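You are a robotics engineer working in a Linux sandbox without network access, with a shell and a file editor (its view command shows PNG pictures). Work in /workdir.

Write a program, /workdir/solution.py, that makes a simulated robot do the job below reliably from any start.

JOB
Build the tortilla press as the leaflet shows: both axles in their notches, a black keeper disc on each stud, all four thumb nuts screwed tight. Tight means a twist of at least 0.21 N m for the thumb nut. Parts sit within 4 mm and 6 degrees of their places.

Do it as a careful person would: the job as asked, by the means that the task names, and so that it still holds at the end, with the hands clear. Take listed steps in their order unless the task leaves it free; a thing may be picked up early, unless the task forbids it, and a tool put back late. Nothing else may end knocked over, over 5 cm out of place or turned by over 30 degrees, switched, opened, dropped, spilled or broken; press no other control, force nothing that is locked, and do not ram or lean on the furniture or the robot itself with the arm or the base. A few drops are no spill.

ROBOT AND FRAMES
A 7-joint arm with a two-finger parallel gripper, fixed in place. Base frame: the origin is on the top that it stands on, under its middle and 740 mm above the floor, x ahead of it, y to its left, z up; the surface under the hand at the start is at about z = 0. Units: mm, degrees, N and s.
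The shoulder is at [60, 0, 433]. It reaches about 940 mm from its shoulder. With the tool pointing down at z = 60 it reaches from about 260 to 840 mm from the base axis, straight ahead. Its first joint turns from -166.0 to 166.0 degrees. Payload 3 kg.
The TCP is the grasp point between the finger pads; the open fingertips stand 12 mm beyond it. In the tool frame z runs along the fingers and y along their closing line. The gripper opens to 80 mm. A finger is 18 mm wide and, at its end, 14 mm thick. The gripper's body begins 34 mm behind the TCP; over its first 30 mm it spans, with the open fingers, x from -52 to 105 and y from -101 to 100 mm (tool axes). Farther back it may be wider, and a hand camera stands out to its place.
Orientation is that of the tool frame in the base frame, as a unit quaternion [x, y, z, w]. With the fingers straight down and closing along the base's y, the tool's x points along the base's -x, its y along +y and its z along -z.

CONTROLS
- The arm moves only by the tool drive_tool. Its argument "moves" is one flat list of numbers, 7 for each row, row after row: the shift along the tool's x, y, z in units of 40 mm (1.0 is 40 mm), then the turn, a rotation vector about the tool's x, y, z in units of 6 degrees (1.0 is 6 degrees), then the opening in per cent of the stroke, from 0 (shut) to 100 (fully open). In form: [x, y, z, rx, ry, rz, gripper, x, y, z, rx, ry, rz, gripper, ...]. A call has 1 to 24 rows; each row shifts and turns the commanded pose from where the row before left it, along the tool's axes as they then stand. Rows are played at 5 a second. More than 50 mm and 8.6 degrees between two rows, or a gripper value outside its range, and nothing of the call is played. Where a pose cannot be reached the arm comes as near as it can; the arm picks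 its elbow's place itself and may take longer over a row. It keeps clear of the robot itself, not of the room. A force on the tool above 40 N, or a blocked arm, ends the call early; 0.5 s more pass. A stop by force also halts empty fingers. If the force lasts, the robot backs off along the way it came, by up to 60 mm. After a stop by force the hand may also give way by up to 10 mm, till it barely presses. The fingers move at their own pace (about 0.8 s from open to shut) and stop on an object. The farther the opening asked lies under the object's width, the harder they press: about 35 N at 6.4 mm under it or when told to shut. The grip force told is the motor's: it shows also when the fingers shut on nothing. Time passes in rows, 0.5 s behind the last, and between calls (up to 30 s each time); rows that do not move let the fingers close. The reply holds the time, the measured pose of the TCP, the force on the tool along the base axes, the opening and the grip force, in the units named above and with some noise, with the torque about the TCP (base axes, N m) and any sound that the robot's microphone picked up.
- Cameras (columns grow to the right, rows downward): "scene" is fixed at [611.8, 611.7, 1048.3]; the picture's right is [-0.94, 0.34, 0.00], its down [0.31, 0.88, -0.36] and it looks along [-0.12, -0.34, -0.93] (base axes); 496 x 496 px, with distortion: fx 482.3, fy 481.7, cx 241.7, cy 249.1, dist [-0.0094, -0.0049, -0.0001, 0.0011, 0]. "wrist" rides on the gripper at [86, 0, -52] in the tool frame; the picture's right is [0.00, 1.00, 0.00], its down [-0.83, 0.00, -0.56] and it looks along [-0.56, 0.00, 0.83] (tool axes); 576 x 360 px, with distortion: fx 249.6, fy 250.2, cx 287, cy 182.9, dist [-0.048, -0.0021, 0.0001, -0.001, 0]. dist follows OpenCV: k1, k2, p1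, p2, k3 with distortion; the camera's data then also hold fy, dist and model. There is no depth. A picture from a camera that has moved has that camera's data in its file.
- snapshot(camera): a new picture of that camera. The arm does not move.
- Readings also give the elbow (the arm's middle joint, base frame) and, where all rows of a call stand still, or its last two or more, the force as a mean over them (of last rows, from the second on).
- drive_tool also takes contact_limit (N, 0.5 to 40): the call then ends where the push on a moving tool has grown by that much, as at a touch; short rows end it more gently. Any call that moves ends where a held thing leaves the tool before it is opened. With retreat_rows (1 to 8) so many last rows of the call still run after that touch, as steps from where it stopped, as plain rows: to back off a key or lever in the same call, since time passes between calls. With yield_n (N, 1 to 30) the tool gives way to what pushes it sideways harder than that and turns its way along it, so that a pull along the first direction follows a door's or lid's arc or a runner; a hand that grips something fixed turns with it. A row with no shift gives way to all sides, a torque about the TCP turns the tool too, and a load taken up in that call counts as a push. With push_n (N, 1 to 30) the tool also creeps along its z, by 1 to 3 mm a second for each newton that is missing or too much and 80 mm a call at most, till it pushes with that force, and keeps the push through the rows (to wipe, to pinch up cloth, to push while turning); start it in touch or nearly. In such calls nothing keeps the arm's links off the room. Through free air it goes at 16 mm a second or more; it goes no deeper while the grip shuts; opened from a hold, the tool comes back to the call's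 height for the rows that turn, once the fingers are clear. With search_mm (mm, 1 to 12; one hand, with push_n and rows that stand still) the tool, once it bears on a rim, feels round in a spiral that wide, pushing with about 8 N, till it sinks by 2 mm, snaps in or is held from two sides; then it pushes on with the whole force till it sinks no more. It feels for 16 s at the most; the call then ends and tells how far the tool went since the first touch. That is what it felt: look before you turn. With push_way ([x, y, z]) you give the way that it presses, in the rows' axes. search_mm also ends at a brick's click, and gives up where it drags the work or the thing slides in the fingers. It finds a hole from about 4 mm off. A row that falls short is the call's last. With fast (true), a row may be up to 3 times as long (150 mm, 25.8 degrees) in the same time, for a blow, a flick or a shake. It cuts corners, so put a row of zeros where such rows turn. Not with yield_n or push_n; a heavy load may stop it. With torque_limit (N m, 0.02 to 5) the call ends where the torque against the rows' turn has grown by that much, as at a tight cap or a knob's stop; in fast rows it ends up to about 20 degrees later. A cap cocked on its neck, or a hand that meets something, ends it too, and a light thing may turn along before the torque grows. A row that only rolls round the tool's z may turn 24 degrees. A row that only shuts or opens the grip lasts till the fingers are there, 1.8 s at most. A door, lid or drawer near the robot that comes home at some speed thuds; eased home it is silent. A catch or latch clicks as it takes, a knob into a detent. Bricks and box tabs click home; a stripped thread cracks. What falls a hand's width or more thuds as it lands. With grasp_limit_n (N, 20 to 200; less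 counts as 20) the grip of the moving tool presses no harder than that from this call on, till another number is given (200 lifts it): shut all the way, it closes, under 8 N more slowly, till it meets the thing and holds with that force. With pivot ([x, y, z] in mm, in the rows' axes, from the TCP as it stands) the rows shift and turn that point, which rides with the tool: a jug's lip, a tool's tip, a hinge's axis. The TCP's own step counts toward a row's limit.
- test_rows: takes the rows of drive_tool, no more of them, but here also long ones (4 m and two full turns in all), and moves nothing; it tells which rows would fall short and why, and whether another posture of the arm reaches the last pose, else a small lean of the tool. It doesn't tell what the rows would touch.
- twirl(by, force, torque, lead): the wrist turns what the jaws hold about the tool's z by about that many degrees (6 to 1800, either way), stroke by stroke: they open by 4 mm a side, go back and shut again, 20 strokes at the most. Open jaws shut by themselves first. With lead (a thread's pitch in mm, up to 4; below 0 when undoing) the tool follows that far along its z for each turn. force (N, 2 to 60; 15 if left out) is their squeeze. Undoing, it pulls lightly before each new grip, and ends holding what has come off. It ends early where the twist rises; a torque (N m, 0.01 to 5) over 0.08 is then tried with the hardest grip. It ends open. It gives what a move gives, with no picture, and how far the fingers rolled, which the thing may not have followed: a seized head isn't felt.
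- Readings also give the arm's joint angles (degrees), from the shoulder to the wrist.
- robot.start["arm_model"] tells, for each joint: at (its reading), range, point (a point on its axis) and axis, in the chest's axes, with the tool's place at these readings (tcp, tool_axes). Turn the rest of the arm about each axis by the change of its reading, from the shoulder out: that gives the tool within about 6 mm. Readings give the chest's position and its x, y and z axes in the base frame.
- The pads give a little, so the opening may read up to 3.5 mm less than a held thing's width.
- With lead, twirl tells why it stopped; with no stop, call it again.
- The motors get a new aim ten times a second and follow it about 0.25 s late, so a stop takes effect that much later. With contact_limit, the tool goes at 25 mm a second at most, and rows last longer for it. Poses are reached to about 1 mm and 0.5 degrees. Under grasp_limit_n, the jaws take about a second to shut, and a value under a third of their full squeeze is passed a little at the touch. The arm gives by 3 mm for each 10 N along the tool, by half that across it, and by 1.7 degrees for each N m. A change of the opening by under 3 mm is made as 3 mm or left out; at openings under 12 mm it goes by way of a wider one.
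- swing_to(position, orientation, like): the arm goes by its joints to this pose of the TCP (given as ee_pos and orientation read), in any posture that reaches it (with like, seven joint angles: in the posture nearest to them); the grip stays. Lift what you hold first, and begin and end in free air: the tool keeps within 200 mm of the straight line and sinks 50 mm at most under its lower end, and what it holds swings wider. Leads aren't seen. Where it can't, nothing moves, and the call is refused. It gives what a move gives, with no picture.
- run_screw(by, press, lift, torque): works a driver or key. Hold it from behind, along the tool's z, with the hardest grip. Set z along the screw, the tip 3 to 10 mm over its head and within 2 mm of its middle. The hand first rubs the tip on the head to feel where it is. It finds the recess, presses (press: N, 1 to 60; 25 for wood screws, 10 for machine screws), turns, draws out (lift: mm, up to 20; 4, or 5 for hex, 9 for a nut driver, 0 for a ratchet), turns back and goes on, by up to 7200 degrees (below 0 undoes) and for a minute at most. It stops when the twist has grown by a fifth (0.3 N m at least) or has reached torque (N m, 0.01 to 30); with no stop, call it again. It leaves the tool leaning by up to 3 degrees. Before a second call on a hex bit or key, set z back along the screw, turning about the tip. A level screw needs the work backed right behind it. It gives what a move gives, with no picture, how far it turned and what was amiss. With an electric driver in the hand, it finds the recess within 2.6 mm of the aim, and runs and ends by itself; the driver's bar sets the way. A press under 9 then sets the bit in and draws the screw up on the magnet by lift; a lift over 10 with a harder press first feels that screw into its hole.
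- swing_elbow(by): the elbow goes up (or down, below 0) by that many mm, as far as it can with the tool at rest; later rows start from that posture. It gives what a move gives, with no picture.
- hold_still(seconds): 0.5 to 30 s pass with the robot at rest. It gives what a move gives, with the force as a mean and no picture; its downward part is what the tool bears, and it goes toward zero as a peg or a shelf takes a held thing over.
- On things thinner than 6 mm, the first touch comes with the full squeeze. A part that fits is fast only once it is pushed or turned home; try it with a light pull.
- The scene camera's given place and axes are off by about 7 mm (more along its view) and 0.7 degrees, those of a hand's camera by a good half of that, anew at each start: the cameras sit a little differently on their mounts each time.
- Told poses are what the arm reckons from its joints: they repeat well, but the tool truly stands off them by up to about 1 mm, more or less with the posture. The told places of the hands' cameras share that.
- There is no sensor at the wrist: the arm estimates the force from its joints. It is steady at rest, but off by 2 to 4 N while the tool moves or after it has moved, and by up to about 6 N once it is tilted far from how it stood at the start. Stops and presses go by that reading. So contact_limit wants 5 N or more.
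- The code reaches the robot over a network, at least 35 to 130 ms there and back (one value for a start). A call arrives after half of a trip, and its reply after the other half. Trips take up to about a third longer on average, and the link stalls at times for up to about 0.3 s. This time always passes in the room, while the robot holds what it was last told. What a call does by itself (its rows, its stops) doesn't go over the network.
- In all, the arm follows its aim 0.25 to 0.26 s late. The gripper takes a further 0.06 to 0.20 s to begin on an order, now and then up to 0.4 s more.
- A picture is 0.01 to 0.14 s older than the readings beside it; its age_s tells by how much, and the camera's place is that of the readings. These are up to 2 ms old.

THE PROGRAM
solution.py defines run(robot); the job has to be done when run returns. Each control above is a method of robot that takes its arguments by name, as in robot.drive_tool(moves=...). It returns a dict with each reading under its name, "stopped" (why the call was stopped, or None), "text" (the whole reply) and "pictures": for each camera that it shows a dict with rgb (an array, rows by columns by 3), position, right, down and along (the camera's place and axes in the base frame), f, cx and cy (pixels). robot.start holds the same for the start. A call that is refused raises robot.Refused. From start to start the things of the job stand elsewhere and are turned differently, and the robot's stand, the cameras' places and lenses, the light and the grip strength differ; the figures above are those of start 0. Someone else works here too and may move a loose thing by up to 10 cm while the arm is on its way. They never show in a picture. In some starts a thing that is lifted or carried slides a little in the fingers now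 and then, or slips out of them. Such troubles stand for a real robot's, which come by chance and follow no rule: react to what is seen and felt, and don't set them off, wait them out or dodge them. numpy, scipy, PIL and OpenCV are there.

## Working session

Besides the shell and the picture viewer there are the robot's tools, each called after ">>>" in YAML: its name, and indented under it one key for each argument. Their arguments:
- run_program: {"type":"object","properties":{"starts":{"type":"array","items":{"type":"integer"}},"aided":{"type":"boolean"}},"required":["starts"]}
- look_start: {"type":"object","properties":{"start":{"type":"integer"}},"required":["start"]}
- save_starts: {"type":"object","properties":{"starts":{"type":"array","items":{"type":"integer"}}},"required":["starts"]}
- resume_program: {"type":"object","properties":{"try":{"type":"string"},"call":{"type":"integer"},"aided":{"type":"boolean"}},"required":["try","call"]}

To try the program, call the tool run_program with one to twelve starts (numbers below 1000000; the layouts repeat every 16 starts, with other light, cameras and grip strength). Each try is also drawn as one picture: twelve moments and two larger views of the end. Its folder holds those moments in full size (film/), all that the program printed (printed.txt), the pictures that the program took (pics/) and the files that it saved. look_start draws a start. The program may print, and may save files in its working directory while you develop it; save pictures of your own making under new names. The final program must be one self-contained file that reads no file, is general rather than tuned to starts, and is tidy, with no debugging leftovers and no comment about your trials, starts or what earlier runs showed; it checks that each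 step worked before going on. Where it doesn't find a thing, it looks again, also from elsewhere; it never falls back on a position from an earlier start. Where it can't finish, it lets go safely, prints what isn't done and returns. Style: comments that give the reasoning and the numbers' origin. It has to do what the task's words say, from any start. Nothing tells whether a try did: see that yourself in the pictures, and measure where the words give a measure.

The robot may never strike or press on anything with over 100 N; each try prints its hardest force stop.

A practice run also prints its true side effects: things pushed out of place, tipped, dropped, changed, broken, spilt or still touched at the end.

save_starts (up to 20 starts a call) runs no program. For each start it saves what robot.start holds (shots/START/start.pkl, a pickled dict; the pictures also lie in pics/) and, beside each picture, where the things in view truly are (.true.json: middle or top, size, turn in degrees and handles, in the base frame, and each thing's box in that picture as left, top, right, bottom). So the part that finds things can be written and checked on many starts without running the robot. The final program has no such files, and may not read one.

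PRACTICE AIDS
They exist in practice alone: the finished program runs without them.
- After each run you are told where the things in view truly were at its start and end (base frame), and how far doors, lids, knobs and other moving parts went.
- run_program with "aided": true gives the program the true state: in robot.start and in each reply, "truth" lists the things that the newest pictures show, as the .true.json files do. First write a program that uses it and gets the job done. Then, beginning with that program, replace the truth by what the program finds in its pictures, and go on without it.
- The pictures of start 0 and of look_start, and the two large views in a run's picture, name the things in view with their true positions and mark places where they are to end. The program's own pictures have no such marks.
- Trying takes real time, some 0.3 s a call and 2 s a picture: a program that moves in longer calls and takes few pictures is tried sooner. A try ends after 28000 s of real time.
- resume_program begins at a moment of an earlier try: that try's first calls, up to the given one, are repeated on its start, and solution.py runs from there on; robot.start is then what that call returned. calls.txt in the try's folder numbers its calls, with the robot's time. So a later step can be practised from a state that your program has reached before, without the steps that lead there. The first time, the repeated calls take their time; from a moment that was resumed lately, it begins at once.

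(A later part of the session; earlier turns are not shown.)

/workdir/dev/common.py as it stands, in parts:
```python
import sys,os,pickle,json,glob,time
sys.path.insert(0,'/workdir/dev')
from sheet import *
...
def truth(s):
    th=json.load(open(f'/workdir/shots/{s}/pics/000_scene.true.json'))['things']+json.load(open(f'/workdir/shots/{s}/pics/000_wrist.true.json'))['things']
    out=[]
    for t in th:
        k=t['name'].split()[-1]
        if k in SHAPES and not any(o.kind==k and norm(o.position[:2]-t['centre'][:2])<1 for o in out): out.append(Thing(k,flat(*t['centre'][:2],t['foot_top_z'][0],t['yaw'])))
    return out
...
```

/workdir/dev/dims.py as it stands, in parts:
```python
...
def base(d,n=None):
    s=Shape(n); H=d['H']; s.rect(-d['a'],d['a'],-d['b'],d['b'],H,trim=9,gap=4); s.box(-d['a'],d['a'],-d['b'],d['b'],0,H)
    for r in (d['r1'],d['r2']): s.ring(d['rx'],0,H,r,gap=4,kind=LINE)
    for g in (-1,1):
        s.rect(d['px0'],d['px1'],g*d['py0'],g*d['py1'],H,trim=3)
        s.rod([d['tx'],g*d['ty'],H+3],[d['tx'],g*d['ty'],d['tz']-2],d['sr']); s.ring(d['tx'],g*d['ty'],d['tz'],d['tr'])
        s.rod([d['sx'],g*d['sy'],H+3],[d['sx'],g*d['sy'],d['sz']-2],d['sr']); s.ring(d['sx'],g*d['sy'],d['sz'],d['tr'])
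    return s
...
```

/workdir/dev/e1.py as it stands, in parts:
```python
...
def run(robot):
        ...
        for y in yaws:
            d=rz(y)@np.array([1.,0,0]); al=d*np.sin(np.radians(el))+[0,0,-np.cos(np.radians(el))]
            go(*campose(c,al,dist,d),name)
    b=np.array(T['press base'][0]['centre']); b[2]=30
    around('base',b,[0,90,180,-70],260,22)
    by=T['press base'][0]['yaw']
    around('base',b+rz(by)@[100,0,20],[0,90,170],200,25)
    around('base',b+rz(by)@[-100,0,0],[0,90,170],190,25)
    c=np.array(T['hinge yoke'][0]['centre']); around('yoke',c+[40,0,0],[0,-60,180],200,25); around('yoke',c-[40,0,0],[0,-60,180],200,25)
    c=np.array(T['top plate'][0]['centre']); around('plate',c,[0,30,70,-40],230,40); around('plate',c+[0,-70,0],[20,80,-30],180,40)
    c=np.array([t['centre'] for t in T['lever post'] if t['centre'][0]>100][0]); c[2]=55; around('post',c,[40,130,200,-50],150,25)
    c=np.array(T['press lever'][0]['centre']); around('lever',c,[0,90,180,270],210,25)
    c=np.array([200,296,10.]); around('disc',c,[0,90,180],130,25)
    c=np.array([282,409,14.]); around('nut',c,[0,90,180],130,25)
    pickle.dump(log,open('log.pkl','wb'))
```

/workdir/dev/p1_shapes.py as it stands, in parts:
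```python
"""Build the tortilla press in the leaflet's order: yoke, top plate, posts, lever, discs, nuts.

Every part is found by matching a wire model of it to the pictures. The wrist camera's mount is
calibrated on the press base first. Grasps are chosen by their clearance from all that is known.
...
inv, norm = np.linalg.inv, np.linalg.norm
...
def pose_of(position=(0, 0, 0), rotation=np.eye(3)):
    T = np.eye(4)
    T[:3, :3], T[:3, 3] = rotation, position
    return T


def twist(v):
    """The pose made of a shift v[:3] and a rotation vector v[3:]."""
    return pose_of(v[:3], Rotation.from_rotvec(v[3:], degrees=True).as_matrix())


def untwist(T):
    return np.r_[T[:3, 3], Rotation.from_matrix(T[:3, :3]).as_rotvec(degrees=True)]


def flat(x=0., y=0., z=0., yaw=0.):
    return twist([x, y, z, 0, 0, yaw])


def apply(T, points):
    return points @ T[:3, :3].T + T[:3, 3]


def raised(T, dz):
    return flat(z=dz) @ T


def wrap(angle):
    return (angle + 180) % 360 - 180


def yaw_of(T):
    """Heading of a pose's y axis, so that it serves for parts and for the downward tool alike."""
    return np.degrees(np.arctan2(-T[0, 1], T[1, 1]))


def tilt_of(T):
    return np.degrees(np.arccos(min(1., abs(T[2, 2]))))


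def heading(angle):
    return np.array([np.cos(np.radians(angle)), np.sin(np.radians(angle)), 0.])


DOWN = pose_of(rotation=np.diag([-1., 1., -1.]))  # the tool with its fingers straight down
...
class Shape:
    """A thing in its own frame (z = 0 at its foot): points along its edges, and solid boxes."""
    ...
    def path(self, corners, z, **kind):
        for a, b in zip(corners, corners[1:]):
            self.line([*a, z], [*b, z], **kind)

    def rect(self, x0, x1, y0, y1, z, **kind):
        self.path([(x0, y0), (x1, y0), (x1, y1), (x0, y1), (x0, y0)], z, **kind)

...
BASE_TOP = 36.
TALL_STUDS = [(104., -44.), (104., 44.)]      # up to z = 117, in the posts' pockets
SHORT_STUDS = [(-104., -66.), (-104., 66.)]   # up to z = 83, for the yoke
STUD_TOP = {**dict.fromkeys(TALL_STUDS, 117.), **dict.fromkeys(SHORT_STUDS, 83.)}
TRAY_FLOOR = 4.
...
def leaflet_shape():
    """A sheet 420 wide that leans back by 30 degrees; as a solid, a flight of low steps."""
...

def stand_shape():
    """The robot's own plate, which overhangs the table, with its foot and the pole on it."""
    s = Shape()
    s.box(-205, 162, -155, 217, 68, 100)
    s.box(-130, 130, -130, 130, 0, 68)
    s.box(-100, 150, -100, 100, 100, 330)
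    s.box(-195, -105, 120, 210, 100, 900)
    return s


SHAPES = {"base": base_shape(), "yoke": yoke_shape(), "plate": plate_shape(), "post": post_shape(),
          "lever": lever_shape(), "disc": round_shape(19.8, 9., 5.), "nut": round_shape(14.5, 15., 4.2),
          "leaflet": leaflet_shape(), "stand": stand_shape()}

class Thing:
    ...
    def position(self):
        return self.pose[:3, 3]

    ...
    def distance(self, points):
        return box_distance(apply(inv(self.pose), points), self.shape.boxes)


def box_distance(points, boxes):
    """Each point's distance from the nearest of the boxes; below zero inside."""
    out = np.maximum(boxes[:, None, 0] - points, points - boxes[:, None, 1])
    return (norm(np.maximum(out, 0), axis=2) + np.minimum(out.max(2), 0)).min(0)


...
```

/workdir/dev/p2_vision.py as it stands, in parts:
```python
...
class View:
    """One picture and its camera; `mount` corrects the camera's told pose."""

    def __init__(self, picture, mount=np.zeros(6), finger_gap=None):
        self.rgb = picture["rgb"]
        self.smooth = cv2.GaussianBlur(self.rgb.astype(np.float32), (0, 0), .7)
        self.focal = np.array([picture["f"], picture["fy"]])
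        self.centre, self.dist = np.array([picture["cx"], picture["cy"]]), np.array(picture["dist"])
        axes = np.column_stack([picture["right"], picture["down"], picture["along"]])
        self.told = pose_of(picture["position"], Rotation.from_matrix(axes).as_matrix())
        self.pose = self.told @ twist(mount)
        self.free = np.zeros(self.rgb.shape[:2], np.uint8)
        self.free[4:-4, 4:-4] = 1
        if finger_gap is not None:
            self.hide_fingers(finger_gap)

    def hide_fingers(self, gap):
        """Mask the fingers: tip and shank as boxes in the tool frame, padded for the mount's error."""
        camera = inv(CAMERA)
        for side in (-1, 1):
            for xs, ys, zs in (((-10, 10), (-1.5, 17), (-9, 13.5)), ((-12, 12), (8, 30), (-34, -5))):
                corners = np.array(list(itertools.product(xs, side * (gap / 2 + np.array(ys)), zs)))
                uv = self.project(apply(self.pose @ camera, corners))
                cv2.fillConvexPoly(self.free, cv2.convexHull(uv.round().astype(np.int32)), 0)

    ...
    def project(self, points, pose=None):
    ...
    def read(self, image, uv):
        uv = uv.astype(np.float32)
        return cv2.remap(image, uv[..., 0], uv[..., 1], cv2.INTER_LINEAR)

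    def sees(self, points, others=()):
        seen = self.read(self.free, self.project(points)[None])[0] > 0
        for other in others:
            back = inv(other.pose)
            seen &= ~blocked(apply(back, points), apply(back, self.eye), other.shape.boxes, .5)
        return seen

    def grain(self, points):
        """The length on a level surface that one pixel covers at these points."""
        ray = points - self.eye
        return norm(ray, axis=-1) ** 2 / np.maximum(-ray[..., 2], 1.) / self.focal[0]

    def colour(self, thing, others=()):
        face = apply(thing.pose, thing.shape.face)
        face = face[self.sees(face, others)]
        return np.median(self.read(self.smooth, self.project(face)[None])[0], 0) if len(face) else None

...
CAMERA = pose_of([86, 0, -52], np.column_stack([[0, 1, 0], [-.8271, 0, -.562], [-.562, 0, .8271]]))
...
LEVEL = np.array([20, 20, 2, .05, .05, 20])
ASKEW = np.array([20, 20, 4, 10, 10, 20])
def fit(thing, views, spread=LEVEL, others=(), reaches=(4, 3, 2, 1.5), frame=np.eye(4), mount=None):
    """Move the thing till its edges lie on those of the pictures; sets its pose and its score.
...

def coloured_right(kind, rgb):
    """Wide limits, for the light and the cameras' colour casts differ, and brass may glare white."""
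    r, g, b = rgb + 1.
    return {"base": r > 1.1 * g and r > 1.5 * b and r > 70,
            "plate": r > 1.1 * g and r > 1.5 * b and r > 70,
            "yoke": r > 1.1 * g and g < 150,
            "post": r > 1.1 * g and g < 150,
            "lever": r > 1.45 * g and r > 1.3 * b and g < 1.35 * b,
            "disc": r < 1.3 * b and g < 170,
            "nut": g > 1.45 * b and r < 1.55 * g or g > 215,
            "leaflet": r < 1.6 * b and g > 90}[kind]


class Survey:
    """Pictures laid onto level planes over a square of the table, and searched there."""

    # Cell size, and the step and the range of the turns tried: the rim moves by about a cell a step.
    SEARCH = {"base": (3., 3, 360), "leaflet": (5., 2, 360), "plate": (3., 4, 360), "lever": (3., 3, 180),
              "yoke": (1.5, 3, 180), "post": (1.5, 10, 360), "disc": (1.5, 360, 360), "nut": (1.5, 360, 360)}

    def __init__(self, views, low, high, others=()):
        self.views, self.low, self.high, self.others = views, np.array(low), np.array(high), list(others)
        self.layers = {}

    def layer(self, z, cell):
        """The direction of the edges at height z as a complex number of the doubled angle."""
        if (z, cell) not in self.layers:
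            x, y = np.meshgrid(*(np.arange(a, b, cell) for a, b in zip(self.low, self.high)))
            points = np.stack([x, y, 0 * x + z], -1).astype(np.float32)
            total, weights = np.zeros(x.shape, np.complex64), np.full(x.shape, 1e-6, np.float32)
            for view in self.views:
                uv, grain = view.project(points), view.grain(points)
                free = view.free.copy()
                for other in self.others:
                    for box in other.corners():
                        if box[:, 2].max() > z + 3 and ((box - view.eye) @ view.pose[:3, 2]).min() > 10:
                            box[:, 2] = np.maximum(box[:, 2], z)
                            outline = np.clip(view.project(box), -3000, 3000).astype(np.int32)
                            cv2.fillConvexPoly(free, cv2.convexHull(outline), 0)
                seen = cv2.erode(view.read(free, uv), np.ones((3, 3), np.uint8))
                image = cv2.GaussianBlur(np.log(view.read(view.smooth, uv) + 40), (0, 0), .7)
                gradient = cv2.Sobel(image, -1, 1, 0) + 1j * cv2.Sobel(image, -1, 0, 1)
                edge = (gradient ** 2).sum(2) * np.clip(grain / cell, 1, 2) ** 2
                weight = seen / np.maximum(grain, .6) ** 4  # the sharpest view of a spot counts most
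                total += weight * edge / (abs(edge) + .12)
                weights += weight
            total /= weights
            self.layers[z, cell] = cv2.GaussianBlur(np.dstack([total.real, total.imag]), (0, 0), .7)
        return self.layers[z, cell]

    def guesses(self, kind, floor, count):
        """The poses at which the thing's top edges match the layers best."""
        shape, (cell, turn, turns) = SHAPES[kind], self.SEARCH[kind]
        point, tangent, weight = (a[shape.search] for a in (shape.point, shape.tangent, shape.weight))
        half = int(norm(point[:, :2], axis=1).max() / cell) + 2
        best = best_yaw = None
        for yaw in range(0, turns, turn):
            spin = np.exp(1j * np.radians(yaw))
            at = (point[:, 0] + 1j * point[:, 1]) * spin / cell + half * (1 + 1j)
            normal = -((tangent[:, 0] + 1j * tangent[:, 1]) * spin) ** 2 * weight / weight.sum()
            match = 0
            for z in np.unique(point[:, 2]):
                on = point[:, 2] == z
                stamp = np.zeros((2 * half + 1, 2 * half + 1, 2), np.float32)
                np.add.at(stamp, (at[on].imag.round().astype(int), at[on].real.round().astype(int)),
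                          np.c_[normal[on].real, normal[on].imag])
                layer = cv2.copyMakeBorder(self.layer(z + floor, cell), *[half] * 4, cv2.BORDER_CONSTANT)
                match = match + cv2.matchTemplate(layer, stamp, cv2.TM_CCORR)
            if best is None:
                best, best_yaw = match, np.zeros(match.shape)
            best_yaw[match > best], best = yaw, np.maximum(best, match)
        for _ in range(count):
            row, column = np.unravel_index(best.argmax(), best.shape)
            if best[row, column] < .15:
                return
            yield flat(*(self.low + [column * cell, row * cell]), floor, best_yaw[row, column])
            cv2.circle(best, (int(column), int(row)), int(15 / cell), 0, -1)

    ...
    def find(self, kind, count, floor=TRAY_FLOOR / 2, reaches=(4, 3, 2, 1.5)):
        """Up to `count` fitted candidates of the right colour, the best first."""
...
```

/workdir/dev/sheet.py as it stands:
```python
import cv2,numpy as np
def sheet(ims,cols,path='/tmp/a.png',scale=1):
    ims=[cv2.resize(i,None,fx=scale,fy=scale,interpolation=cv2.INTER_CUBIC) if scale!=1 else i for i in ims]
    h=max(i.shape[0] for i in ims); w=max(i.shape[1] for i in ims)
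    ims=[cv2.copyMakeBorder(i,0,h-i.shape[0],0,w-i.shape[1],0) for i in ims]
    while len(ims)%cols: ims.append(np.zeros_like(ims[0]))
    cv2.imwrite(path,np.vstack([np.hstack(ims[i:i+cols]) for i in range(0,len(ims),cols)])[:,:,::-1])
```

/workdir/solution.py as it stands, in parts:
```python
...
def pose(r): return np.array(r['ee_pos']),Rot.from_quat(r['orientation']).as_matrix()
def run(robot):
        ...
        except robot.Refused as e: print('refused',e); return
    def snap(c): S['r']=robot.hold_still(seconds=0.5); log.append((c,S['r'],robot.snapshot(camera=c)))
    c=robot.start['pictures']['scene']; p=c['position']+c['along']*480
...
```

View /tmp/a.png

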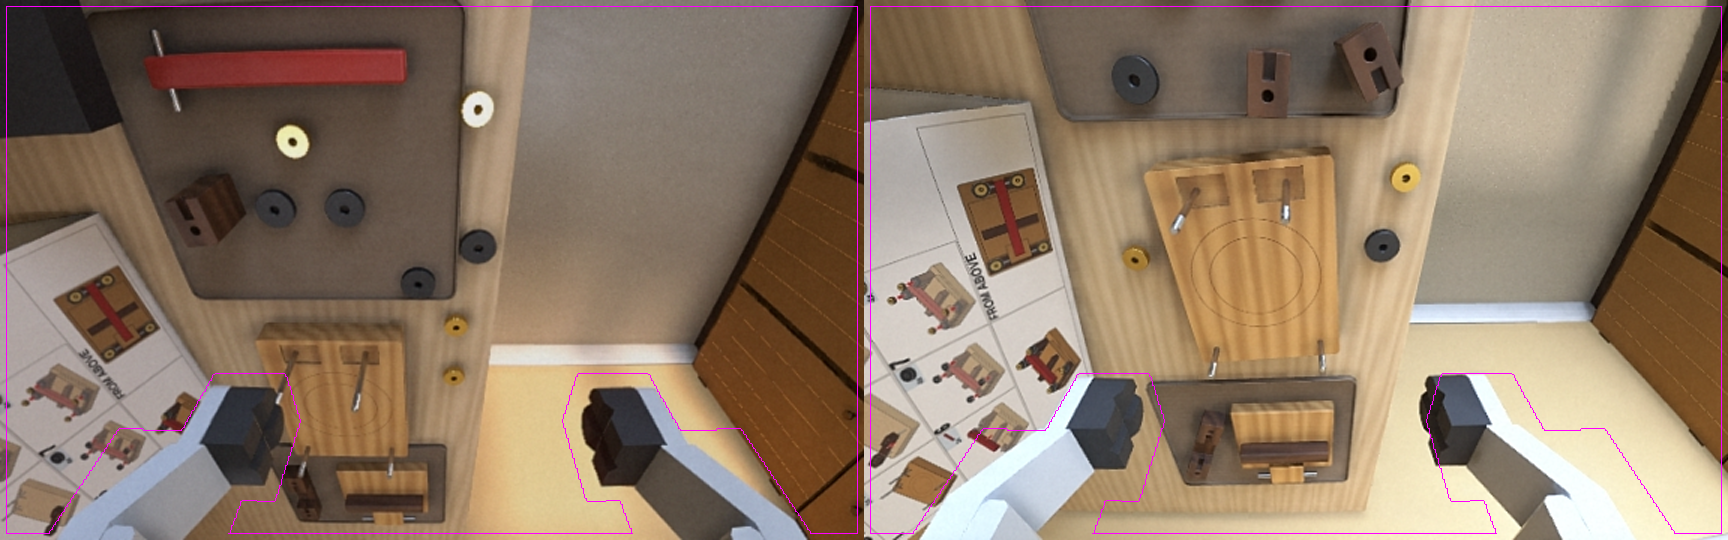

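```bash
cd /workdir; python3 - <<'EOF'
import re
p='dev/p1_shapes.py'; s=open(p).read()
s=s.replace('''def stand_shape():''','''def tray_shape():
    """Only the rim is a solid: the floor is what the fingers are meant to come down to."""
    s = Shape()
    s.rect(-150, 150, -160, 160, 7, trim=18, gap=6, search=True)
    for side in (-1, 1):
        s.box(side * 145, side * 150, -160, 160, -10, 9)
        s.box(-150, 150, side * 155, side * 160, -10, 9)
    s.face = np.array([[x, y, 7.] for x in (-130, -45, 45, 130) for y in (-140, -50, 50, 140)])
    return s


def stand_shape():''')
s=s.replace('''"leaflet": leaflet_shape(), "stand"''','''"leaflet": leaflet_shape(), "tray": tray_shape(), "stand"''')
open(p,'w').write(s)
p='dev/p2_vision.py'; s=open(p).read()
s=s.replace('''            self.hide_fingers(finger_gap)

    def hide_fingers(self, gap):
        """Mask the fingers: tip and shank as boxes in the tool frame, padded for the mount's error."""
        camera = inv(CAMERA)
        for side in (-1, 1):
            for xs, ys, zs in (((-10, 10), (-1.5, 17), (-9, 13.5)), ((-12, 12), (8, 30), (-34, -5))):
                corners = np.array(list(itertools.product(xs, side * (gap / 2 + np.array(ys)), zs)))
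                uv = self.project(apply(self.pose @ camera, corners))
''','''            self.hide_fingers(finger_gap)

    def hide_fingers(self, gap):
        """Mask each finger's tip and shank, taken as boxes in the tool frame."""
        tool = self.told @ inv(CAMERA)
        for side in (-1, 1):
            for xs, ys, zs in (((-10, 10), (-1, 16), (-9, 13)), ((-12, 11), (8, 28), (-34, -8))):
                corners = np.array(list(itertools.product(xs, side * (gap / 2 + np.array(ys)), zs)))
                uv = self.project(apply(tool, corners))
''')
a=s.index('def coloured_right'); b=s.index('class Survey')
s=s[:a]+'''def coloured_right(kind, rgb):
    """Wide limits, for the light and the cameras' colour casts differ, and brass may glare white."""
    r, g, b = np.moveaxis(rgb, -1, 0) + 1.
    if kind in ("base", "plate"):
        return (r > 1.15 * g) & (g > 1.3 * b) & (g > 60)
    if kind in ("yoke", "post"):
        return (r > 1.12 * g) & (r < 2.2 * g) & (g < 150)
    if kind == "lever":
        return (r > 1.45 * g) & (g < 1.4 * b)
    if kind == "disc":
        return (r < 1.4 * b) & (g < 160)
    if kind == "nut":
        return (g > 1.4 * b) & (r < 1.6 * g) | (g > 215)
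    if kind == "tray":
        return (r < 2 * b) & (g < 170)
    return (r < 1.65 * b) & (g > 80)


'''+s[b:]
s=s.replace('''"leaflet": (5., 2, 360), "plate": (3., 4, 360), "lever": (3., 3, 180),
              "yoke": (1.5, 3, 180), "post"''','''"leaflet": (5., 2, 360), "tray": (5., 3, 180), "plate": (3., 4, 360),
              "lever": (3., 3, 180), "yoke": (1.5, 3, 180),
              "post"''')
s=s.replace('''        """The direction of the edges at height z as a complex number of the doubled angle."""''','''        """At height z: the edges' direction, as a vector of the doubled angle, and the colour."""''')
s=s.replace('''            for view in self.views:
                uv, grain''','''            colour = np.zeros(points.shape, np.float32)
            for view in self.views:
                uv, grain''')
s=s.replace('''                image = cv2.GaussianBlur(np.log(view.read(view.smooth, uv) + 40), (0, 0), .7)
''','''                rgb = view.read(view.smooth, uv)
                image = cv2.GaussianBlur(np.log(rgb + 40), (0, 0), .7)
''')
s=s.replace('''                weights += weight
            total /= weights
            self.layers[z, cell] = cv2.GaussianBlur(np.dstack([total.real, total.imag]), (0, 0), .7)
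''','''                colour += weight[..., None] * rgb
                weights += weight
            total /= weights
            self.layers[z, cell] = (cv2.GaussianBlur(np.dstack([total.real, total.imag]), (0, 0), .7),
                                    colour / weights[..., None])
''')
s=s.replace('''self.layer(z + floor, cell), *[half]''','''self.layer(z + floor, cell)[0], *[half]''')
s=s.replace('''        for _ in range(count):
            row, column = np.unravel_index(best.argmax(), best.shape)
            if best[row, column] < .15:
                return
''','''        if kind != "leaflet":  # the colour of the face, at each cell's best turn
            right = coloured_right(kind, self.layer(shape.face[0, 2] + floor, cell)[1]).astype(np.float32)
            rows, columns = np.indices(best.shape)
            spin = np.exp(1j * np.radians(best_yaw)) / cell
            spots = (columns + 1j * rows + (x + 1j * y) * spin for x, y, _ in shape.face)
            best *= sum(cv2.remap(right, np.float32(at.real), np.float32(at.imag), cv2.INTER_LINEAR)
                        for at in spots) / len(shape.face)
        for _ in range(count):
            row, column = np.unravel_index(best.argmax(), best.shape)
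            if best[row, column] < .1:
                return
''')
s=s.replace("int(15 / cell), 0, -1)","int(max(15 / cell, half / 3)), 0, -1)")
open(p,'w').write(s)
EOF
cat > dev/p3_arm.py <<'EOF'
# ------------------------------------------------------------------------------ reach and room

SHOULDER = np.array([60., 0., 433.])
FINGERTIP = 12.   # beyond the TCP


def polar(position):
    """Distance and direction of a place from the first joint's axis."""
    x, y = position[:2] - SHOULDER[:2]
    return np.hypot(x, y), np.degrees(np.arctan2(y, x))


def roll_of(tool):
    """The tool's heading against the arm's. The last joint allows about -119 to 209 degrees."""
    upright = twist(np.r_[0, 0, 0, -lean_of(tool)]) @ tool
    return wrap(yaw_of(upright) - polar(tool[:3, 3])[1] - 45) + 45


def lean_of(tool):
    """The rotation vector that takes straight down to the tool's z."""
    axis = np.cross([0, 0, -1.], tool[:3, 2])
    return axis / (norm(axis) + 1e-12) * tilt_of(tool)


def tool_at(radius, direction, z, roll, lean):
    turned = twist(np.r_[0, 0, 0, lean]) @ flat(yaw=direction + roll) @ DOWN
    return pose_of(np.r_[SHOULDER[:2], z] + radius * heading(direction), turned[:3, :3])


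class Kinematics:
    def __init__(self, start):
        model, chest = start["arm_model"], np.array(start["chest position"])
        self.at, self.range = np.array(model["at"]), np.array(model["range"])
        self.point, self.axis = np.array(model["point"]) + chest, np.array(model["axis"])
        self.axis /= norm(self.axis, axis=1)[:, None]
        axes = Rotation.from_matrix(np.transpose(model["tool_axes"])).as_matrix()
        self.tool = pose_of(model["tcp"] + chest, axes)

    def forward(self, joints):
        """The tool's pose, and a point on and the direction of each joint's axis."""
        turns = Rotation.from_rotvec(self.axis * np.radians(joints - self.at)[:, None]).as_matrix()
        T, points, axes = np.eye(4), [], []
        for point, axis, turn in zip(self.point, self.axis, turns):
            points.append(apply(T, point))
            axes.append(T[:3, :3] @ axis)
            T = T @ pose_of(point - turn @ point, turn)
        return T @ self.tool, np.array(points), np.array(axes)

    def solve(self, tool):
        """Joint angles for a pose, with the elbow up and room left at every joint; else None."""
        radius, direction = polar(tool[:3, 3])
        joints = np.array([direction, radius / 9 - 10, 0, np.clip(215 - radius / 5, 60, 160), 0, 25, -roll_of(tool)])
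        free = np.array([0, 1, 3, 4, 5, 6])  # the third joint stays at zero, which keeps the elbow up
        for _ in range(25):
            T, points, axes = self.forward(joints)
            turn = Rotation.from_matrix(tool[:3, :3] @ T[:3, :3].T).as_rotvec()
            miss = np.r_[tool[:3, 3] - T[:3, 3], 300 * turn]
            if norm(miss) < .3:
                inside = (joints > self.range[:, 0] + [3, 3, 3, 32, 3, 5, 10]).all()
                return joints if inside and (joints < self.range[:, 1] - [3, 3, 3, 1, 3, 5, 10]).all() else None
            J = np.vstack([np.cross(axes, T[:3, 3] - points).T, 300 * axes.T])[:, free]
            step = np.linalg.solve(J.T @ J + 30 * np.eye(6), J.T @ miss)
            joints[free] += np.degrees(step) / max(1, abs(step).max() / .4)
        return None


def hand_boxes(gap):
    """The hand in the tool frame, from the robot's description and from pictures of it."""
    s = Shape()
    for side in (-1, 1):
        s.box(-9, 9, side * gap / 2, side * (gap / 2 + 14), -8, FINGERTIP)
        s.box(-10.5, 10.5, side * (gap / 2 + 8), side * (gap / 2 + 26), -34, -8)
    s.box(-22, 22, -101, 101, -60, -34)    # the body, which grows thicker upward
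    s.box(-32, 32, -104, 104, -105, -60)
    s.box(-52, -20, -21, 21, -82, -34)     # the block on its back
    s.box(66, 105, -19, 19, -76, -34)      # the camera and its bracket
    s.box(20, 80, -8, 8, -95, -60)
    s.box(-52, 52, -104, 104, -145, -105)  # the wrist
    s.box(-52, 52, -52, 52, -260, -145)
    return s.boxes


def box_edges(boxes, gap=6.):
    """Points along the edges of the boxes."""
    points = []
    for box in boxes:
        for axis in range(3):
            ticks = [box[:, k] for k in range(3)]
            ticks[axis] = np.linspace(*box[:, axis], int((box[1, axis] - box[0, axis]) / gap) + 2)
            points += itertools.product(*ticks)
    return np.array(points)


class Body:
    """The hand at one opening, with what it carries, for telling how near it comes to things."""

    # The leaflet's and the stand's models are the least exact.
    MARGIN = {"leaflet": 6., "stand": 4.}

    def __init__(self, gap, load=None, grip=None):
        self.boxes = hand_boxes(gap)
        self.points = box_edges(self.boxes)
        self.hull = self.points[self.points[:, 2] <= -34]
        self.load = None if load is None else (load.shape.boxes, grip)
        if load is not None:
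            self.points = np.r_[self.points, apply(grip, box_edges(load.shape.boxes))]

    def clearance(self, tool, things, enough=30.):
        """Two boxes are nearest at an edge of one or a corner of the other, so both are tried."""
        points, back = apply(tool, self.points), inv(tool)
        low, high = points.min(0) - enough, points.max(0) + enough
        least = min(enough, apply(tool, self.hull)[:, 2].min() - TRAY_FLOOR)
        for thing in things:
            corners = thing.corners().reshape(-1, 3)
            a, b = corners.min(0), corners.max(0)
            if (a > high).any() or (b < low).any():
                continue
            corners = apply(back, corners)
            gaps = [box_distance(corners, self.boxes)]
            if self.load:
                gaps.append(box_distance(apply(inv(self.load[1]), corners), self.load[0]))
            near = points[((points > a - enough) & (points < b + enough)).all(1)]
            if len(near):
                gaps.append(thing.distance(near))
            least = min(least, np.concatenate(gaps).min() - self.MARGIN.get(thing.kind, 0))
        return least


# -------------------------------------------------------------------------------------- the arm

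class Trouble(Exception):
    """A step went wrong; the text says how."""


class Dropped(Trouble):
    pass


class Arm:
    def __init__(self, robot):
        self.robot, self.kinematics = robot, Kinematics(robot.start)
        self.mount = np.zeros(6)
        self.note(robot.start)
        self.opening = self.gap
        self.held = None   # the thing in the fingers
        self.grip = None   # and its pose in the tool frame

    def note(self, reply):
        self.pose = pose_of(reply["ee_pos"], Rotation.from_quat(reply["orientation"]).as_matrix())
        self.gap, self.reply = reply["finger_gap"], reply
        return reply["stopped"]

    def look(self):
        return View(self.robot.snapshot(camera="wrist")["pictures"]["wrist"], self.mount, self.gap)

    def body(self):
        return Body(self.gap if self.held else self.opening, self.held, self.grip)

    def rows(self, poses, start):
        steps = [untwist(inv(a) @ b) / [40, 40, 40, 6, 6, 6] for a, b in zip([start] + poses, poses)]
        return [float(x) for step in steps for x in (*step, min(100, self.opening / .8))]

    def play(self, poses, **options):
        """Drive through the poses, a row each. Returns why the arm stopped early, or None."""
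        start = self.pose
        for first in range(0, len(poses), 24):
            part = poses[first:first + 24]
            stopped = self.note(self.robot.drive_tool(moves=self.rows(part, start), **options))
            if self.held and self.gap < 8:
                kind, self.held = self.held.kind, None
                raise Dropped(f"the {kind} slipped out of the fingers")
            if stopped:
                return stopped
            start = part[-1]
        return None

    def line(self, goal, step=30., rest=0, **options):
        way = untwist(inv(self.pose) @ goal)
        count = int(max(norm(way[:3]) / step, norm(way[3:]) / 6)) + 1
        return self.play([self.pose @ twist(way * (k + 1) / count) for k in range(count)] + [goal] * rest, **options)

    def settle(self, goal, points=np.zeros((1, 3)), within=.4, tries=5):
        """Friction leaves the arm up to 1 mm off; nudge it till these tool points are nearer than that."""
        for _ in range(tries):
            miss = apply(self.pose, points) - apply(goal, points)
            if norm(miss[:, :2], axis=1).max() < within and abs(miss[:, 2]).max() < 2 * within:
                return
            self.play([self.pose @ twist(.7 * untwist(inv(self.pose) @ goal))])

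    def fingers(self, opening):
        self.opening = opening
        self.note(self.robot.drive_tool(moves=self.rows([self.pose] * 2, self.pose)))

    def reaches(self, tool, things=()):
        """Whether the joints allow the pose, with the wrist and the forearm clear of tall things."""
        joints = self.kinematics.solve(tool)
        if joints is None:
            return False
        elbow, wrist = self.kinematics.forward(joints)[1][[3, 4]]
        forearm = np.linspace(wrist, elbow, 6)
        return all(thing.distance(forearm).min() > 90 for thing in things if thing.kind in ("leaflet", "base"))

    def within_reach(self, tool):
        """The pose, shifted toward the middle of the arm's range as far as it has to be."""
        radius, direction = polar(tool[:3, 3])
        for shift in np.arange(0, 400, 12):
            moved = flat(*np.sign(520 - radius) * shift * heading(direction)) @ tool
            if self.kinematics.solve(moved) is not None:
                return moved
        return tool

    def sweep(self, a, b):
        """Poses from a to b round the robot, so that the last joint never has to pass its stop."""
        ends = np.array([[*polar(T[:3, 3]), T[2, 3], roll_of(T), *lean_of(T)] for T in (a, b)])
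        change = ends[1] - ends[0]
        length = norm([change[0], np.radians(change[1]) * ends[:, 0].max(), change[2]])
        turn = norm([change[1] + change[3], *change[4:]])
        count = int(max(length / 36, turn / 7)) + 1
        return [tool_at(*v[:4], v[4:]) for v in np.linspace(*ends, count + 1)[1:]]

    def route(self, goal, things):
        """The lowest way up, across and down that keeps well clear of everything."""
        body, start = self.body(), self.pose
        ends = min(body.clearance(T, things) for T in (start, goal))
        lowest = max(start[2, 3], goal[2, 3])
        for wanted in (25, 12, 4):
            for height in np.r_[lowest, np.arange(lowest + 20, 420, 25)]:
                up, over = (self.within_reach(raised(T, height - T[2, 3])) for T in (start, goal))
                across = self.sweep(up, over)
                if any(body.clearance(T, things) < wanted for T in across):
                    continue
                rise, fall = self.sweep(start, up), self.sweep(over, goal)
                if any(body.clearance(T, things) < min(wanted, ends - 1) for T in rise + fall):
                    continue
                if all(self.reaches(T, things) for T in across):
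                    return rise + across + fall
        raise Trouble("there is no clear way for the arm")

    def travel(self, goal, things):
        for _ in range(3):
            stopped = self.play(self.route(goal, things))
            miss = untwist(inv(self.pose) @ goal)
            if norm(miss[:3]) < 5 and norm(miss[3:]) < 2:
                return
            if stopped and "force" in stopped:
                break
        raise Trouble(f"the arm did not get there ({stopped})")


EOF
cat > dev/p4_job.py <<'EOF'
# -------------------------------------------------------------------------------------- the job

PARTS = {"plate": 1, "yoke": 1, "lever": 1, "post": 2, "disc": 4, "nut": 4}
WIDTH = {"yoke": 36., "plate": 24., "post": 32., "lever": 24., "disc": 40., "nut": 30.}
SURE = .55     # a true fit scores 0.7 and more, clutter under 0.45
SAFE_Z = 340.  # the fingers pass over the leaflet, the tallest thing here


class Place:
    """Where a part belongs, in the base's frame, and how far above that it first meets anything."""

    def __init__(self, kind, name, x, y, z, entry, yaws=(0,)):
        self.kind, self.name, self.entry = kind, name, entry
        self.poses = [flat(x, y, z, yaw) for yaw in yaws]
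        self.thing = None


def places():
    """The leaflet's steps 2 to 7. The posts' notches face each other; the lever lies on the bar."""
    studs = [(stud, f"{'tall' if stud in TALL_STUDS else 'short'} stud {i % 2 + 1}", z)
             for i, (stud, z) in enumerate(zip(SHORT_STUDS + TALL_STUDS, (62, 62, 96, 96)))]
    round_ = range(0, 360, 15)
    return ([Place("yoke", "hinge yoke", -104, 0, BASE_TOP, 47, (0, 180)),
             Place("plate", "top plate", -18, 0, BASE_TOP, 14),
             Place("post", "lever post 1", 104, -37, 32, 85, (180,)),
             Place("post", "lever post 2", 104, 37, 32, 85),
             Place("lever", "press lever", 6, 0, 80, 16)]
            + [Place("disc", f"keeper disc on {name}", *stud, z, STUD_TOP[stud] - z, round_)
               for stud, name, z in studs]
            + [Place("nut", f"thumb nut on {name}", *stud, z + 9, STUD_TOP[stud] - z - 9, round_)
               for stud, name, z in studs])


def grasps(kind):
    """Ways to hold a part: the tool's pose in the part's frame, the width between the pads, a cost.

    The tool may tip about the closing line, which leaves the pads flat on the part.
    """
    if kind == "yoke":      # on a block; the bridge between them is too low
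        spots = [(0, y, 18, yaw, 36, abs(y) / 20) for y in (-66, -44, 44, 66) for yaw in (90, -90)]
    elif kind == "plate":   # on the bar, near the centre of mass
        spots = [(8, y, 34.5, yaw, 24, abs(y) / 5) for y in (-24, -12, 0, 12, 24) for yaw in (90, -90)]
    elif kind == "post":    # high up, so that the stud comes through below the hand's body
        spots = ([(0, 2, 57, yaw, 32, 0) for yaw in (90, -90)] + [(0, 0, 57, yaw, 46, 3) for yaw in (0, 180)])
    elif kind == "lever":   # with one end under the camera, which tells where it is in the fingers
        spots = [(x, 0, 14, yaw, 24, cost) for x, yaw, cost in ((30, 180, 0), (-30, 0, 2), (-50, 0, 5))]
    else:
        spots = [(0, 0, 0, yaw, WIDTH[kind], 0) for yaw in range(0, 360, 15)]
    for (x, y, z, yaw, width, cost), tip in itertools.product(spots, (0, -10, 10, -20, 20, -30, 30)):
        lowest = FINGERTIP * np.cos(np.radians(tip)) + 9 * np.sin(np.radians(abs(tip)))
        floor = 21.5 if kind == "plate" else 1.2
        yield (flat(x, y, max(z, floor + lowest), yaw) @ DOWN @ twist([0, 0, 0, 0, tip, 0]),
               width, cost + abs(tip) / (2 if SHAPES[kind].drum else 4))


def crowding(clearance):
    """The cost of coming near things: none from 14 mm on."""
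    return max(0., 14 - clearance) ** 2 / 10


class Job:
    def __init__(self, robot):
        self.robot, self.arm = robot, Arm(robot)
        self.stand = Thing("stand", np.eye(4))
        self.base = self.leaflet = None
        self.trays, self.loose = [], []
        self.places = places()

    # ---- what is known

    def built(self):
        return [place.thing for place in self.places if place.thing]

    def things(self, but=None):
        known = [self.stand, self.base, self.leaflet] + self.trays + self.loose + self.built()
        return [thing for thing in known if thing and thing is not but]

    def missing(self, kind):
        return PARTS[kind] - sum(thing.kind == kind for thing in self.loose + self.built() + [self.arm.held] if thing)

    def move_base(self, pose):
        for thing in self.built():
            thing.pose = pose @ inv(self.base.pose) @ thing.pose
        self.base.pose = pose

    def in_the_way(self, thing):
        """Whether a candidate stands in something known."""
        middle = apply(thing.pose, thing.shape.boxes.mean(1))
        return any(other.distance(middle).min() < 6 for other in self.things() if other.kind != "tray")

    def discover(self, views, centre, reach):
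        """Search a square of the table for the parts that are not accounted for."""
        survey = Survey(views, centre[:2] - reach, centre[:2] + reach, self.things())
        for kind in PARTS:
            if self.missing(kind) > 0:
                for thing in survey.find(kind, self.missing(kind) + 4):
                    if thing.score > SURE and self.missing(kind) > 0 and not self.in_the_way(thing):
                        self.loose.append(thing)
                        survey.others.append(thing)
                        survey.layers.clear()

    def observe(self, view, centre):
        """Bring the loose parts round a place up to date: someone may have moved them."""
        for thing in list(self.loose):
            top = apply(thing.pose, thing.shape.point[thing.shape.search])
            others = self.things(thing)
            if view.sees(top, others).mean() > .6 and view.grain(top).min() < 1.3:
                refit(thing, [view], others)
                if thing.score < SURE:
                    self.loose.remove(thing)
        self.discover([view], centre, 200)

    # ---- looking round

    def view_from(self, target, z, roll, tip=0):
        """A wrist picture of the target, from the TCP height z, with the tool at this roll."""
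        radius, direction = polar(target)
        tool = tool_at(radius, direction, z, roll, np.zeros(3)) @ twist([0, 0, 0, 0, tip, 0])
        ray = tool[:3, :3] @ CAMERA[:3, :3] @ [0, -.15, 1]  # a little above the picture's middle: no fingers
        eye = apply(tool, CAMERA[:3, 3])
        tool[:2, 3] += (target - eye - ray * (target[2] - eye[2]) / ray[2])[:2]
        self.arm.travel(self.arm.within_reach(tool), self.things())
        return self.arm.look()

    def scene_view(self):
        return View(self.robot.snapshot(camera="scene")["pictures"]["scene"])

    def find_base(self):
        """The scene camera says where to look; the wrist camera has to confirm it."""
        scene = self.scene_view()
        middle = scene.eye - scene.pose[:3, 2] * scene.eye[2] / scene.pose[2, 2]
        survey = Survey([scene], middle[:2] - 600, middle[:2] + 600, [self.stand])
        spots = [thing.position for thing in survey.find("base", 6, 0., (8, 5, 3, 2, 1.5))[:2]]
        spots += [middle] + [middle + 250 * heading(a) for a in range(0, 360, 90)]
        for spot in spots:
            view = self.view_from(spot, SAFE_Z, 0)
            found = Survey([view], spot[:2] - 300, spot[:2] + 300, [self.stand]).find("base", 3, 0., (6, 4, 3, 2, 1.5))
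            if found and found[0].score > SURE:
                self.base = found[0]
                return scene, view
        raise Trouble("the press base was not found")

    def calibrate(self, views):
        """Fit the base and the camera's mount together. The table is at z = 0 to about 1 mm."""
        self.base.pose = flat(*self.base.position[:2], 0, yaw_of(self.base.pose))
        self.arm.mount = fit(self.base, views, np.array([20, 20, .2, .02, .02, 20]), (),
                             (6, 5, 4, 3, 2, 1.5, 1.5), mount=self.arm.mount)

    def survey(self):
        arm = self.arm
        arm.fingers(80)
        arm.line(arm.within_reach(raised(arm.pose, max(0, SAFE_Z - arm.pose[2, 3]))))
        scene, view = self.find_base()
        centre = self.base.position.copy()
        views = [view] + [self.view_from(centre, SAFE_Z, roll) for roll in (90, 180, -90)]
        self.calibrate(views)
        around = Survey(views, centre[:2] - 600, centre[:2] + 600, self.things())
        leaflets = [thing for thing in around.find("leaflet", 8, 0., (8, 5, 3, 2, 1.5)) if thing.score > SURE]
        self.leaflet = leaflets[0] if leaflets else None
        # Nearer and tipped views tell the mount's shift from its turn.
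        views += [self.view_from(centre + [0, 0, BASE_TOP], 190, roll, tip)
                  for roll, tip in ((-90, 0), (0, 20), (90, -15), (180, 10))]
        self.calibrate(views)
        around = Survey(views, centre[:2] - 600, centre[:2] + 600, self.things())
        for tray in around.find("tray", 5, 0., (6, 4, 3, 2, 1.5)):
            if tray.score > SURE and all(norm(tray.position - other.position) > 280 for other in self.trays):
                self.trays.append(tray)
        for tray in sorted(self.trays, key=lambda tray: polar(tray.position)[0]):
            near = [self.view_from(tray.position, 300, roll) for roll in (90, 0)]
            fit(tray, near, LEVEL, self.things(tray))
            views += near
        self.discover(views, centre, 650)
        return views


def refit(thing, views, others):
    """Fit a loose part as lying flat, or as tipped (on a tray's rim) where that is clearly better."""
    level = Thing(thing.kind, flat(*thing.position, yaw_of(thing.pose)))
    fit(level, views, LEVEL, others)
    fit(thing, views, ASKEW, others)
    if tilt_of(thing.pose) < 5 or thing.score < level.score + .03:
        thing.pose, thing.score = level.pose, level.score


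EOF
cat > dev/hook.py <<'EOF'
import pickle as _pk, time as _tm
class _Rec:
    def __init__(s,robot): s._r=robot; s.start=robot.start; s.Refused=robot.Refused; s.log=[('start',{},robot.start)]; s.n=0
    def __getattr__(s,name):
        f=getattr(s._r,name)
        def g(**k):
            try: r=f(**k)
            except s.Refused as e:
                s.log.append((name,k,e.args)); raise
            s.n+=1; q=dict(r)
            if q.get('pictures'): q['pictures']={c:dict(p,rgb=cv2.imencode('.png',p['rgb'])[1]) for c,p in q['pictures'].items()}
            s.log.append((name,k,q))
            if r.get('stopped'): print(f'   [{s.n}] {name} stopped:',r['stopped'])
            return r
        return g
    def save(s): _pk.dump(s.log,open('log.pkl','wb'))
np.set_printoptions(suppress=True,precision=1,linewidth=160)
EOF
cat > dev/e3.py <<'EOF'
def run(robot):
    rec=_Rec(robot)
    try:
        job=Job(rec); job.survey()
        print('mount',np.round(job.arm.mount,2).tolist())
        print(' '.join(f'{t.kind}{t.position.round().astype(int).tolist()}y{yaw_of(t.pose):.0f}s{t.score:.2f}' for t in job.things()[1:]))
    finally: rec.save()
EOF
cat > dev/replay.py <<'EOF'
from common import *
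class End(Exception): pass
class Replay:
    class Refused(Exception): pass
    def __init__(s,path):
        s.log=pickle.load(open(f'/workdir/runs/{path}/log.pkl','rb')); s.start=s.log[0][2]; s.n=0
    def reply(s,i):
        r=dict(s.log[i][2])
        if r.get('pictures') and i: r['pictures']={c:dict(p,rgb=cv2.imdecode(p['rgb'],1)) for c,p in r['pictures'].items()}
        return r
    def views(s,mount=np.zeros(6),cam='wrist'):
        out=[]; gap=80; last=s.start
        for i,(n,k,r) in enumerate(s.log):
            if isinstance(r,dict) and 'finger_gap' in r: gap=r['finger_gap']; last=r
            if n=='snapshot' and k['camera']==cam:
                v=View(s.reply(i)['pictures'][cam],mount if cam=='wrist' else np.zeros(6),gap if cam=='wrist' else None); v.n=i; v.truth=r.get('truth'); v.last=last; out.append(v)
        return out
    def __getattr__(s,name):
        def g(**k):
            s.n+=1
            if s.n>=len(s.log) or s.log[s.n][0]!=name: raise End(f'{s.n} {name}')
            if not isinstance(s.log[s.n][2],dict): raise s.Refused(*s.log[s.n][2])
            return s.reply(s.n)
        return g
EOF
cat > dev/fake.py <<'EOF'
from common import *
EOF
cat dev/p[0-9]_*.py dev/hook.py dev/e3.py > solution.py
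cat > /tmp/t.py <<'EOF'
import sys; sys.path.insert(0,'/workdir/dev')
from common import *
class R: pass
for s in range(16):
    r=R(); r.start=pickle.load(open(f'shots/{s}/start.pkl','rb')); v=View(r.start['pictures']['scene']); tr=truth(s)
    job=Job(r); arm=job.arm
    middle = v.eye - v.pose[:3, 2] * v.eye[2] / v.pose[2, 2]
    f=Survey([v],middle[:2]-600,middle[:2]+600,[job.stand]).find('base',6,0.,(8,5,3,2,1.5)); b=[t for t in tr if t.kind=='base'][0]
    o=f'{s} {(f[0].position-b.position)[:2]} {f[0].score:.2f} '
    for t in tr:
        if t.kind not in PARTS: continue
        best=None; others=[x for x in tr if x is not t]+[job.stand]
        for G,w,c in sorted(grasps(t.kind),key=lambda g:g[2]):
            if best and c>best[0]: break
            T=t.pose@G
            if not arm.reaches(T,others): continue
            cl=Body(w+10).clearance(T,others)
            if cl>2 and (not best or c+crowding(cl)<best[0]): best=(c+crowding(cl),cl,tilt_of(T))
        if not best: o+=f' {t.kind}{t.position[:2]}:NONE'
        elif best[0]>2.5: o+=f' {t.kind}:cl{best[1]:.0f},t{best[2]:.0f}'
    print(o)
EOF
time python3 /tmp/t.py
```

```text
0 [-5.8 -4.4] 0.88  yoke:cl25,t0 plate[822. 305.]:NONE lever:cl12,t0 disc:cl6,t0 disc:cl8,t0
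1 [-11.7  13.9] 0.87  yoke:cl2,t10 plate:cl30,t20 nut:cl6,t0
2 [ 7.3 -1.5] 0.83  yoke:cl26,t0 plate[863. 315.]:NONE lever:cl4,t0 nut:cl4,t30
3 [5.2 5.1] 0.79  yoke:cl24,t0 plate[834. 369.]:NONE lever:cl12,t0 disc:cl11,t30 disc[342. 439.]:NONE nut:cl5,t0 nut:cl3,t0
4 [ 4.6 -2.2] 0.86  yoke:cl25,t0 plate:cl30,t30 lever:cl12,t0 disc:cl7,t0 nut:cl6,t10 nut:cl6,t0 nut:cl8,t0
5 [ 8.5 -5.9] 0.90  plate[859. 318.]:NONE post:cl8,t10 lever:cl12,t0 disc:cl9,t20 nut:cl5,t0 nut:cl7,t0
6 [13.6 16.9] 0.88  yoke:cl3,t0 plate[814. 371.]:NONE lever:cl12,t0 disc:cl6,t20 disc:cl7,t10 nut[194. 217.]:NONE nut:cl15,t10 nut:cl8,t0
7 [ 0.3 -8.9] 0.75  plate:cl30,t20 post:cl10,t20 post:cl19,t0
8 [-15.4   8.1] 0.81  plate[802. 365.]:NONE post:cl18,t20 lever:cl12,t0 disc:cl9,t0 nut:cl8,t0 nut:cl8,t0
9 [-2.5 18. ] 0.86  yoke[887. 168.]:NONE plate[834. 313.]:NONE nut:cl2,t10 nut:cl9,t0
10 [6.4 3.5] 0.85  yoke[854. 252.]:NONE plate:cl30,t20 disc:cl5,t0
11 [ 3.1 -8.4] 0.88  yoke:cl4,t10 plate[801. 426.]:NONE post:cl13,t30 post:cl30,t0 disc:cl5,t0 nut:cl9,t20 nut[282. 230.]:NONE
12 [17.8 -4.6] 0.90  yoke[517. 186.]:NONE plate:cl30,t20 post:cl15,t20 lever:cl12,t0 disc[386. 185.]:NONE nut:cl8,t0
13 [-7.2 -0.7] 0.84  yoke:cl14,t20 plate:cl30,t20 lever:cl12,t0 disc:cl4,t0 nut:cl3,t30 nut:cl7,t10
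14 [ -9.2 -12.1] 0.78  yoke:cl25,t0 plate[ 826. -382.]:NONE lever:cl11,t0 disc:cl10,t10
15 [11.8  5.6] 0.83  yoke:cl8,t0 plate:cl30,t20 lever:cl12,t0 nut:cl5,t0
real	0m48.130s
user	0m47.722s
sys	0m0.349s
```

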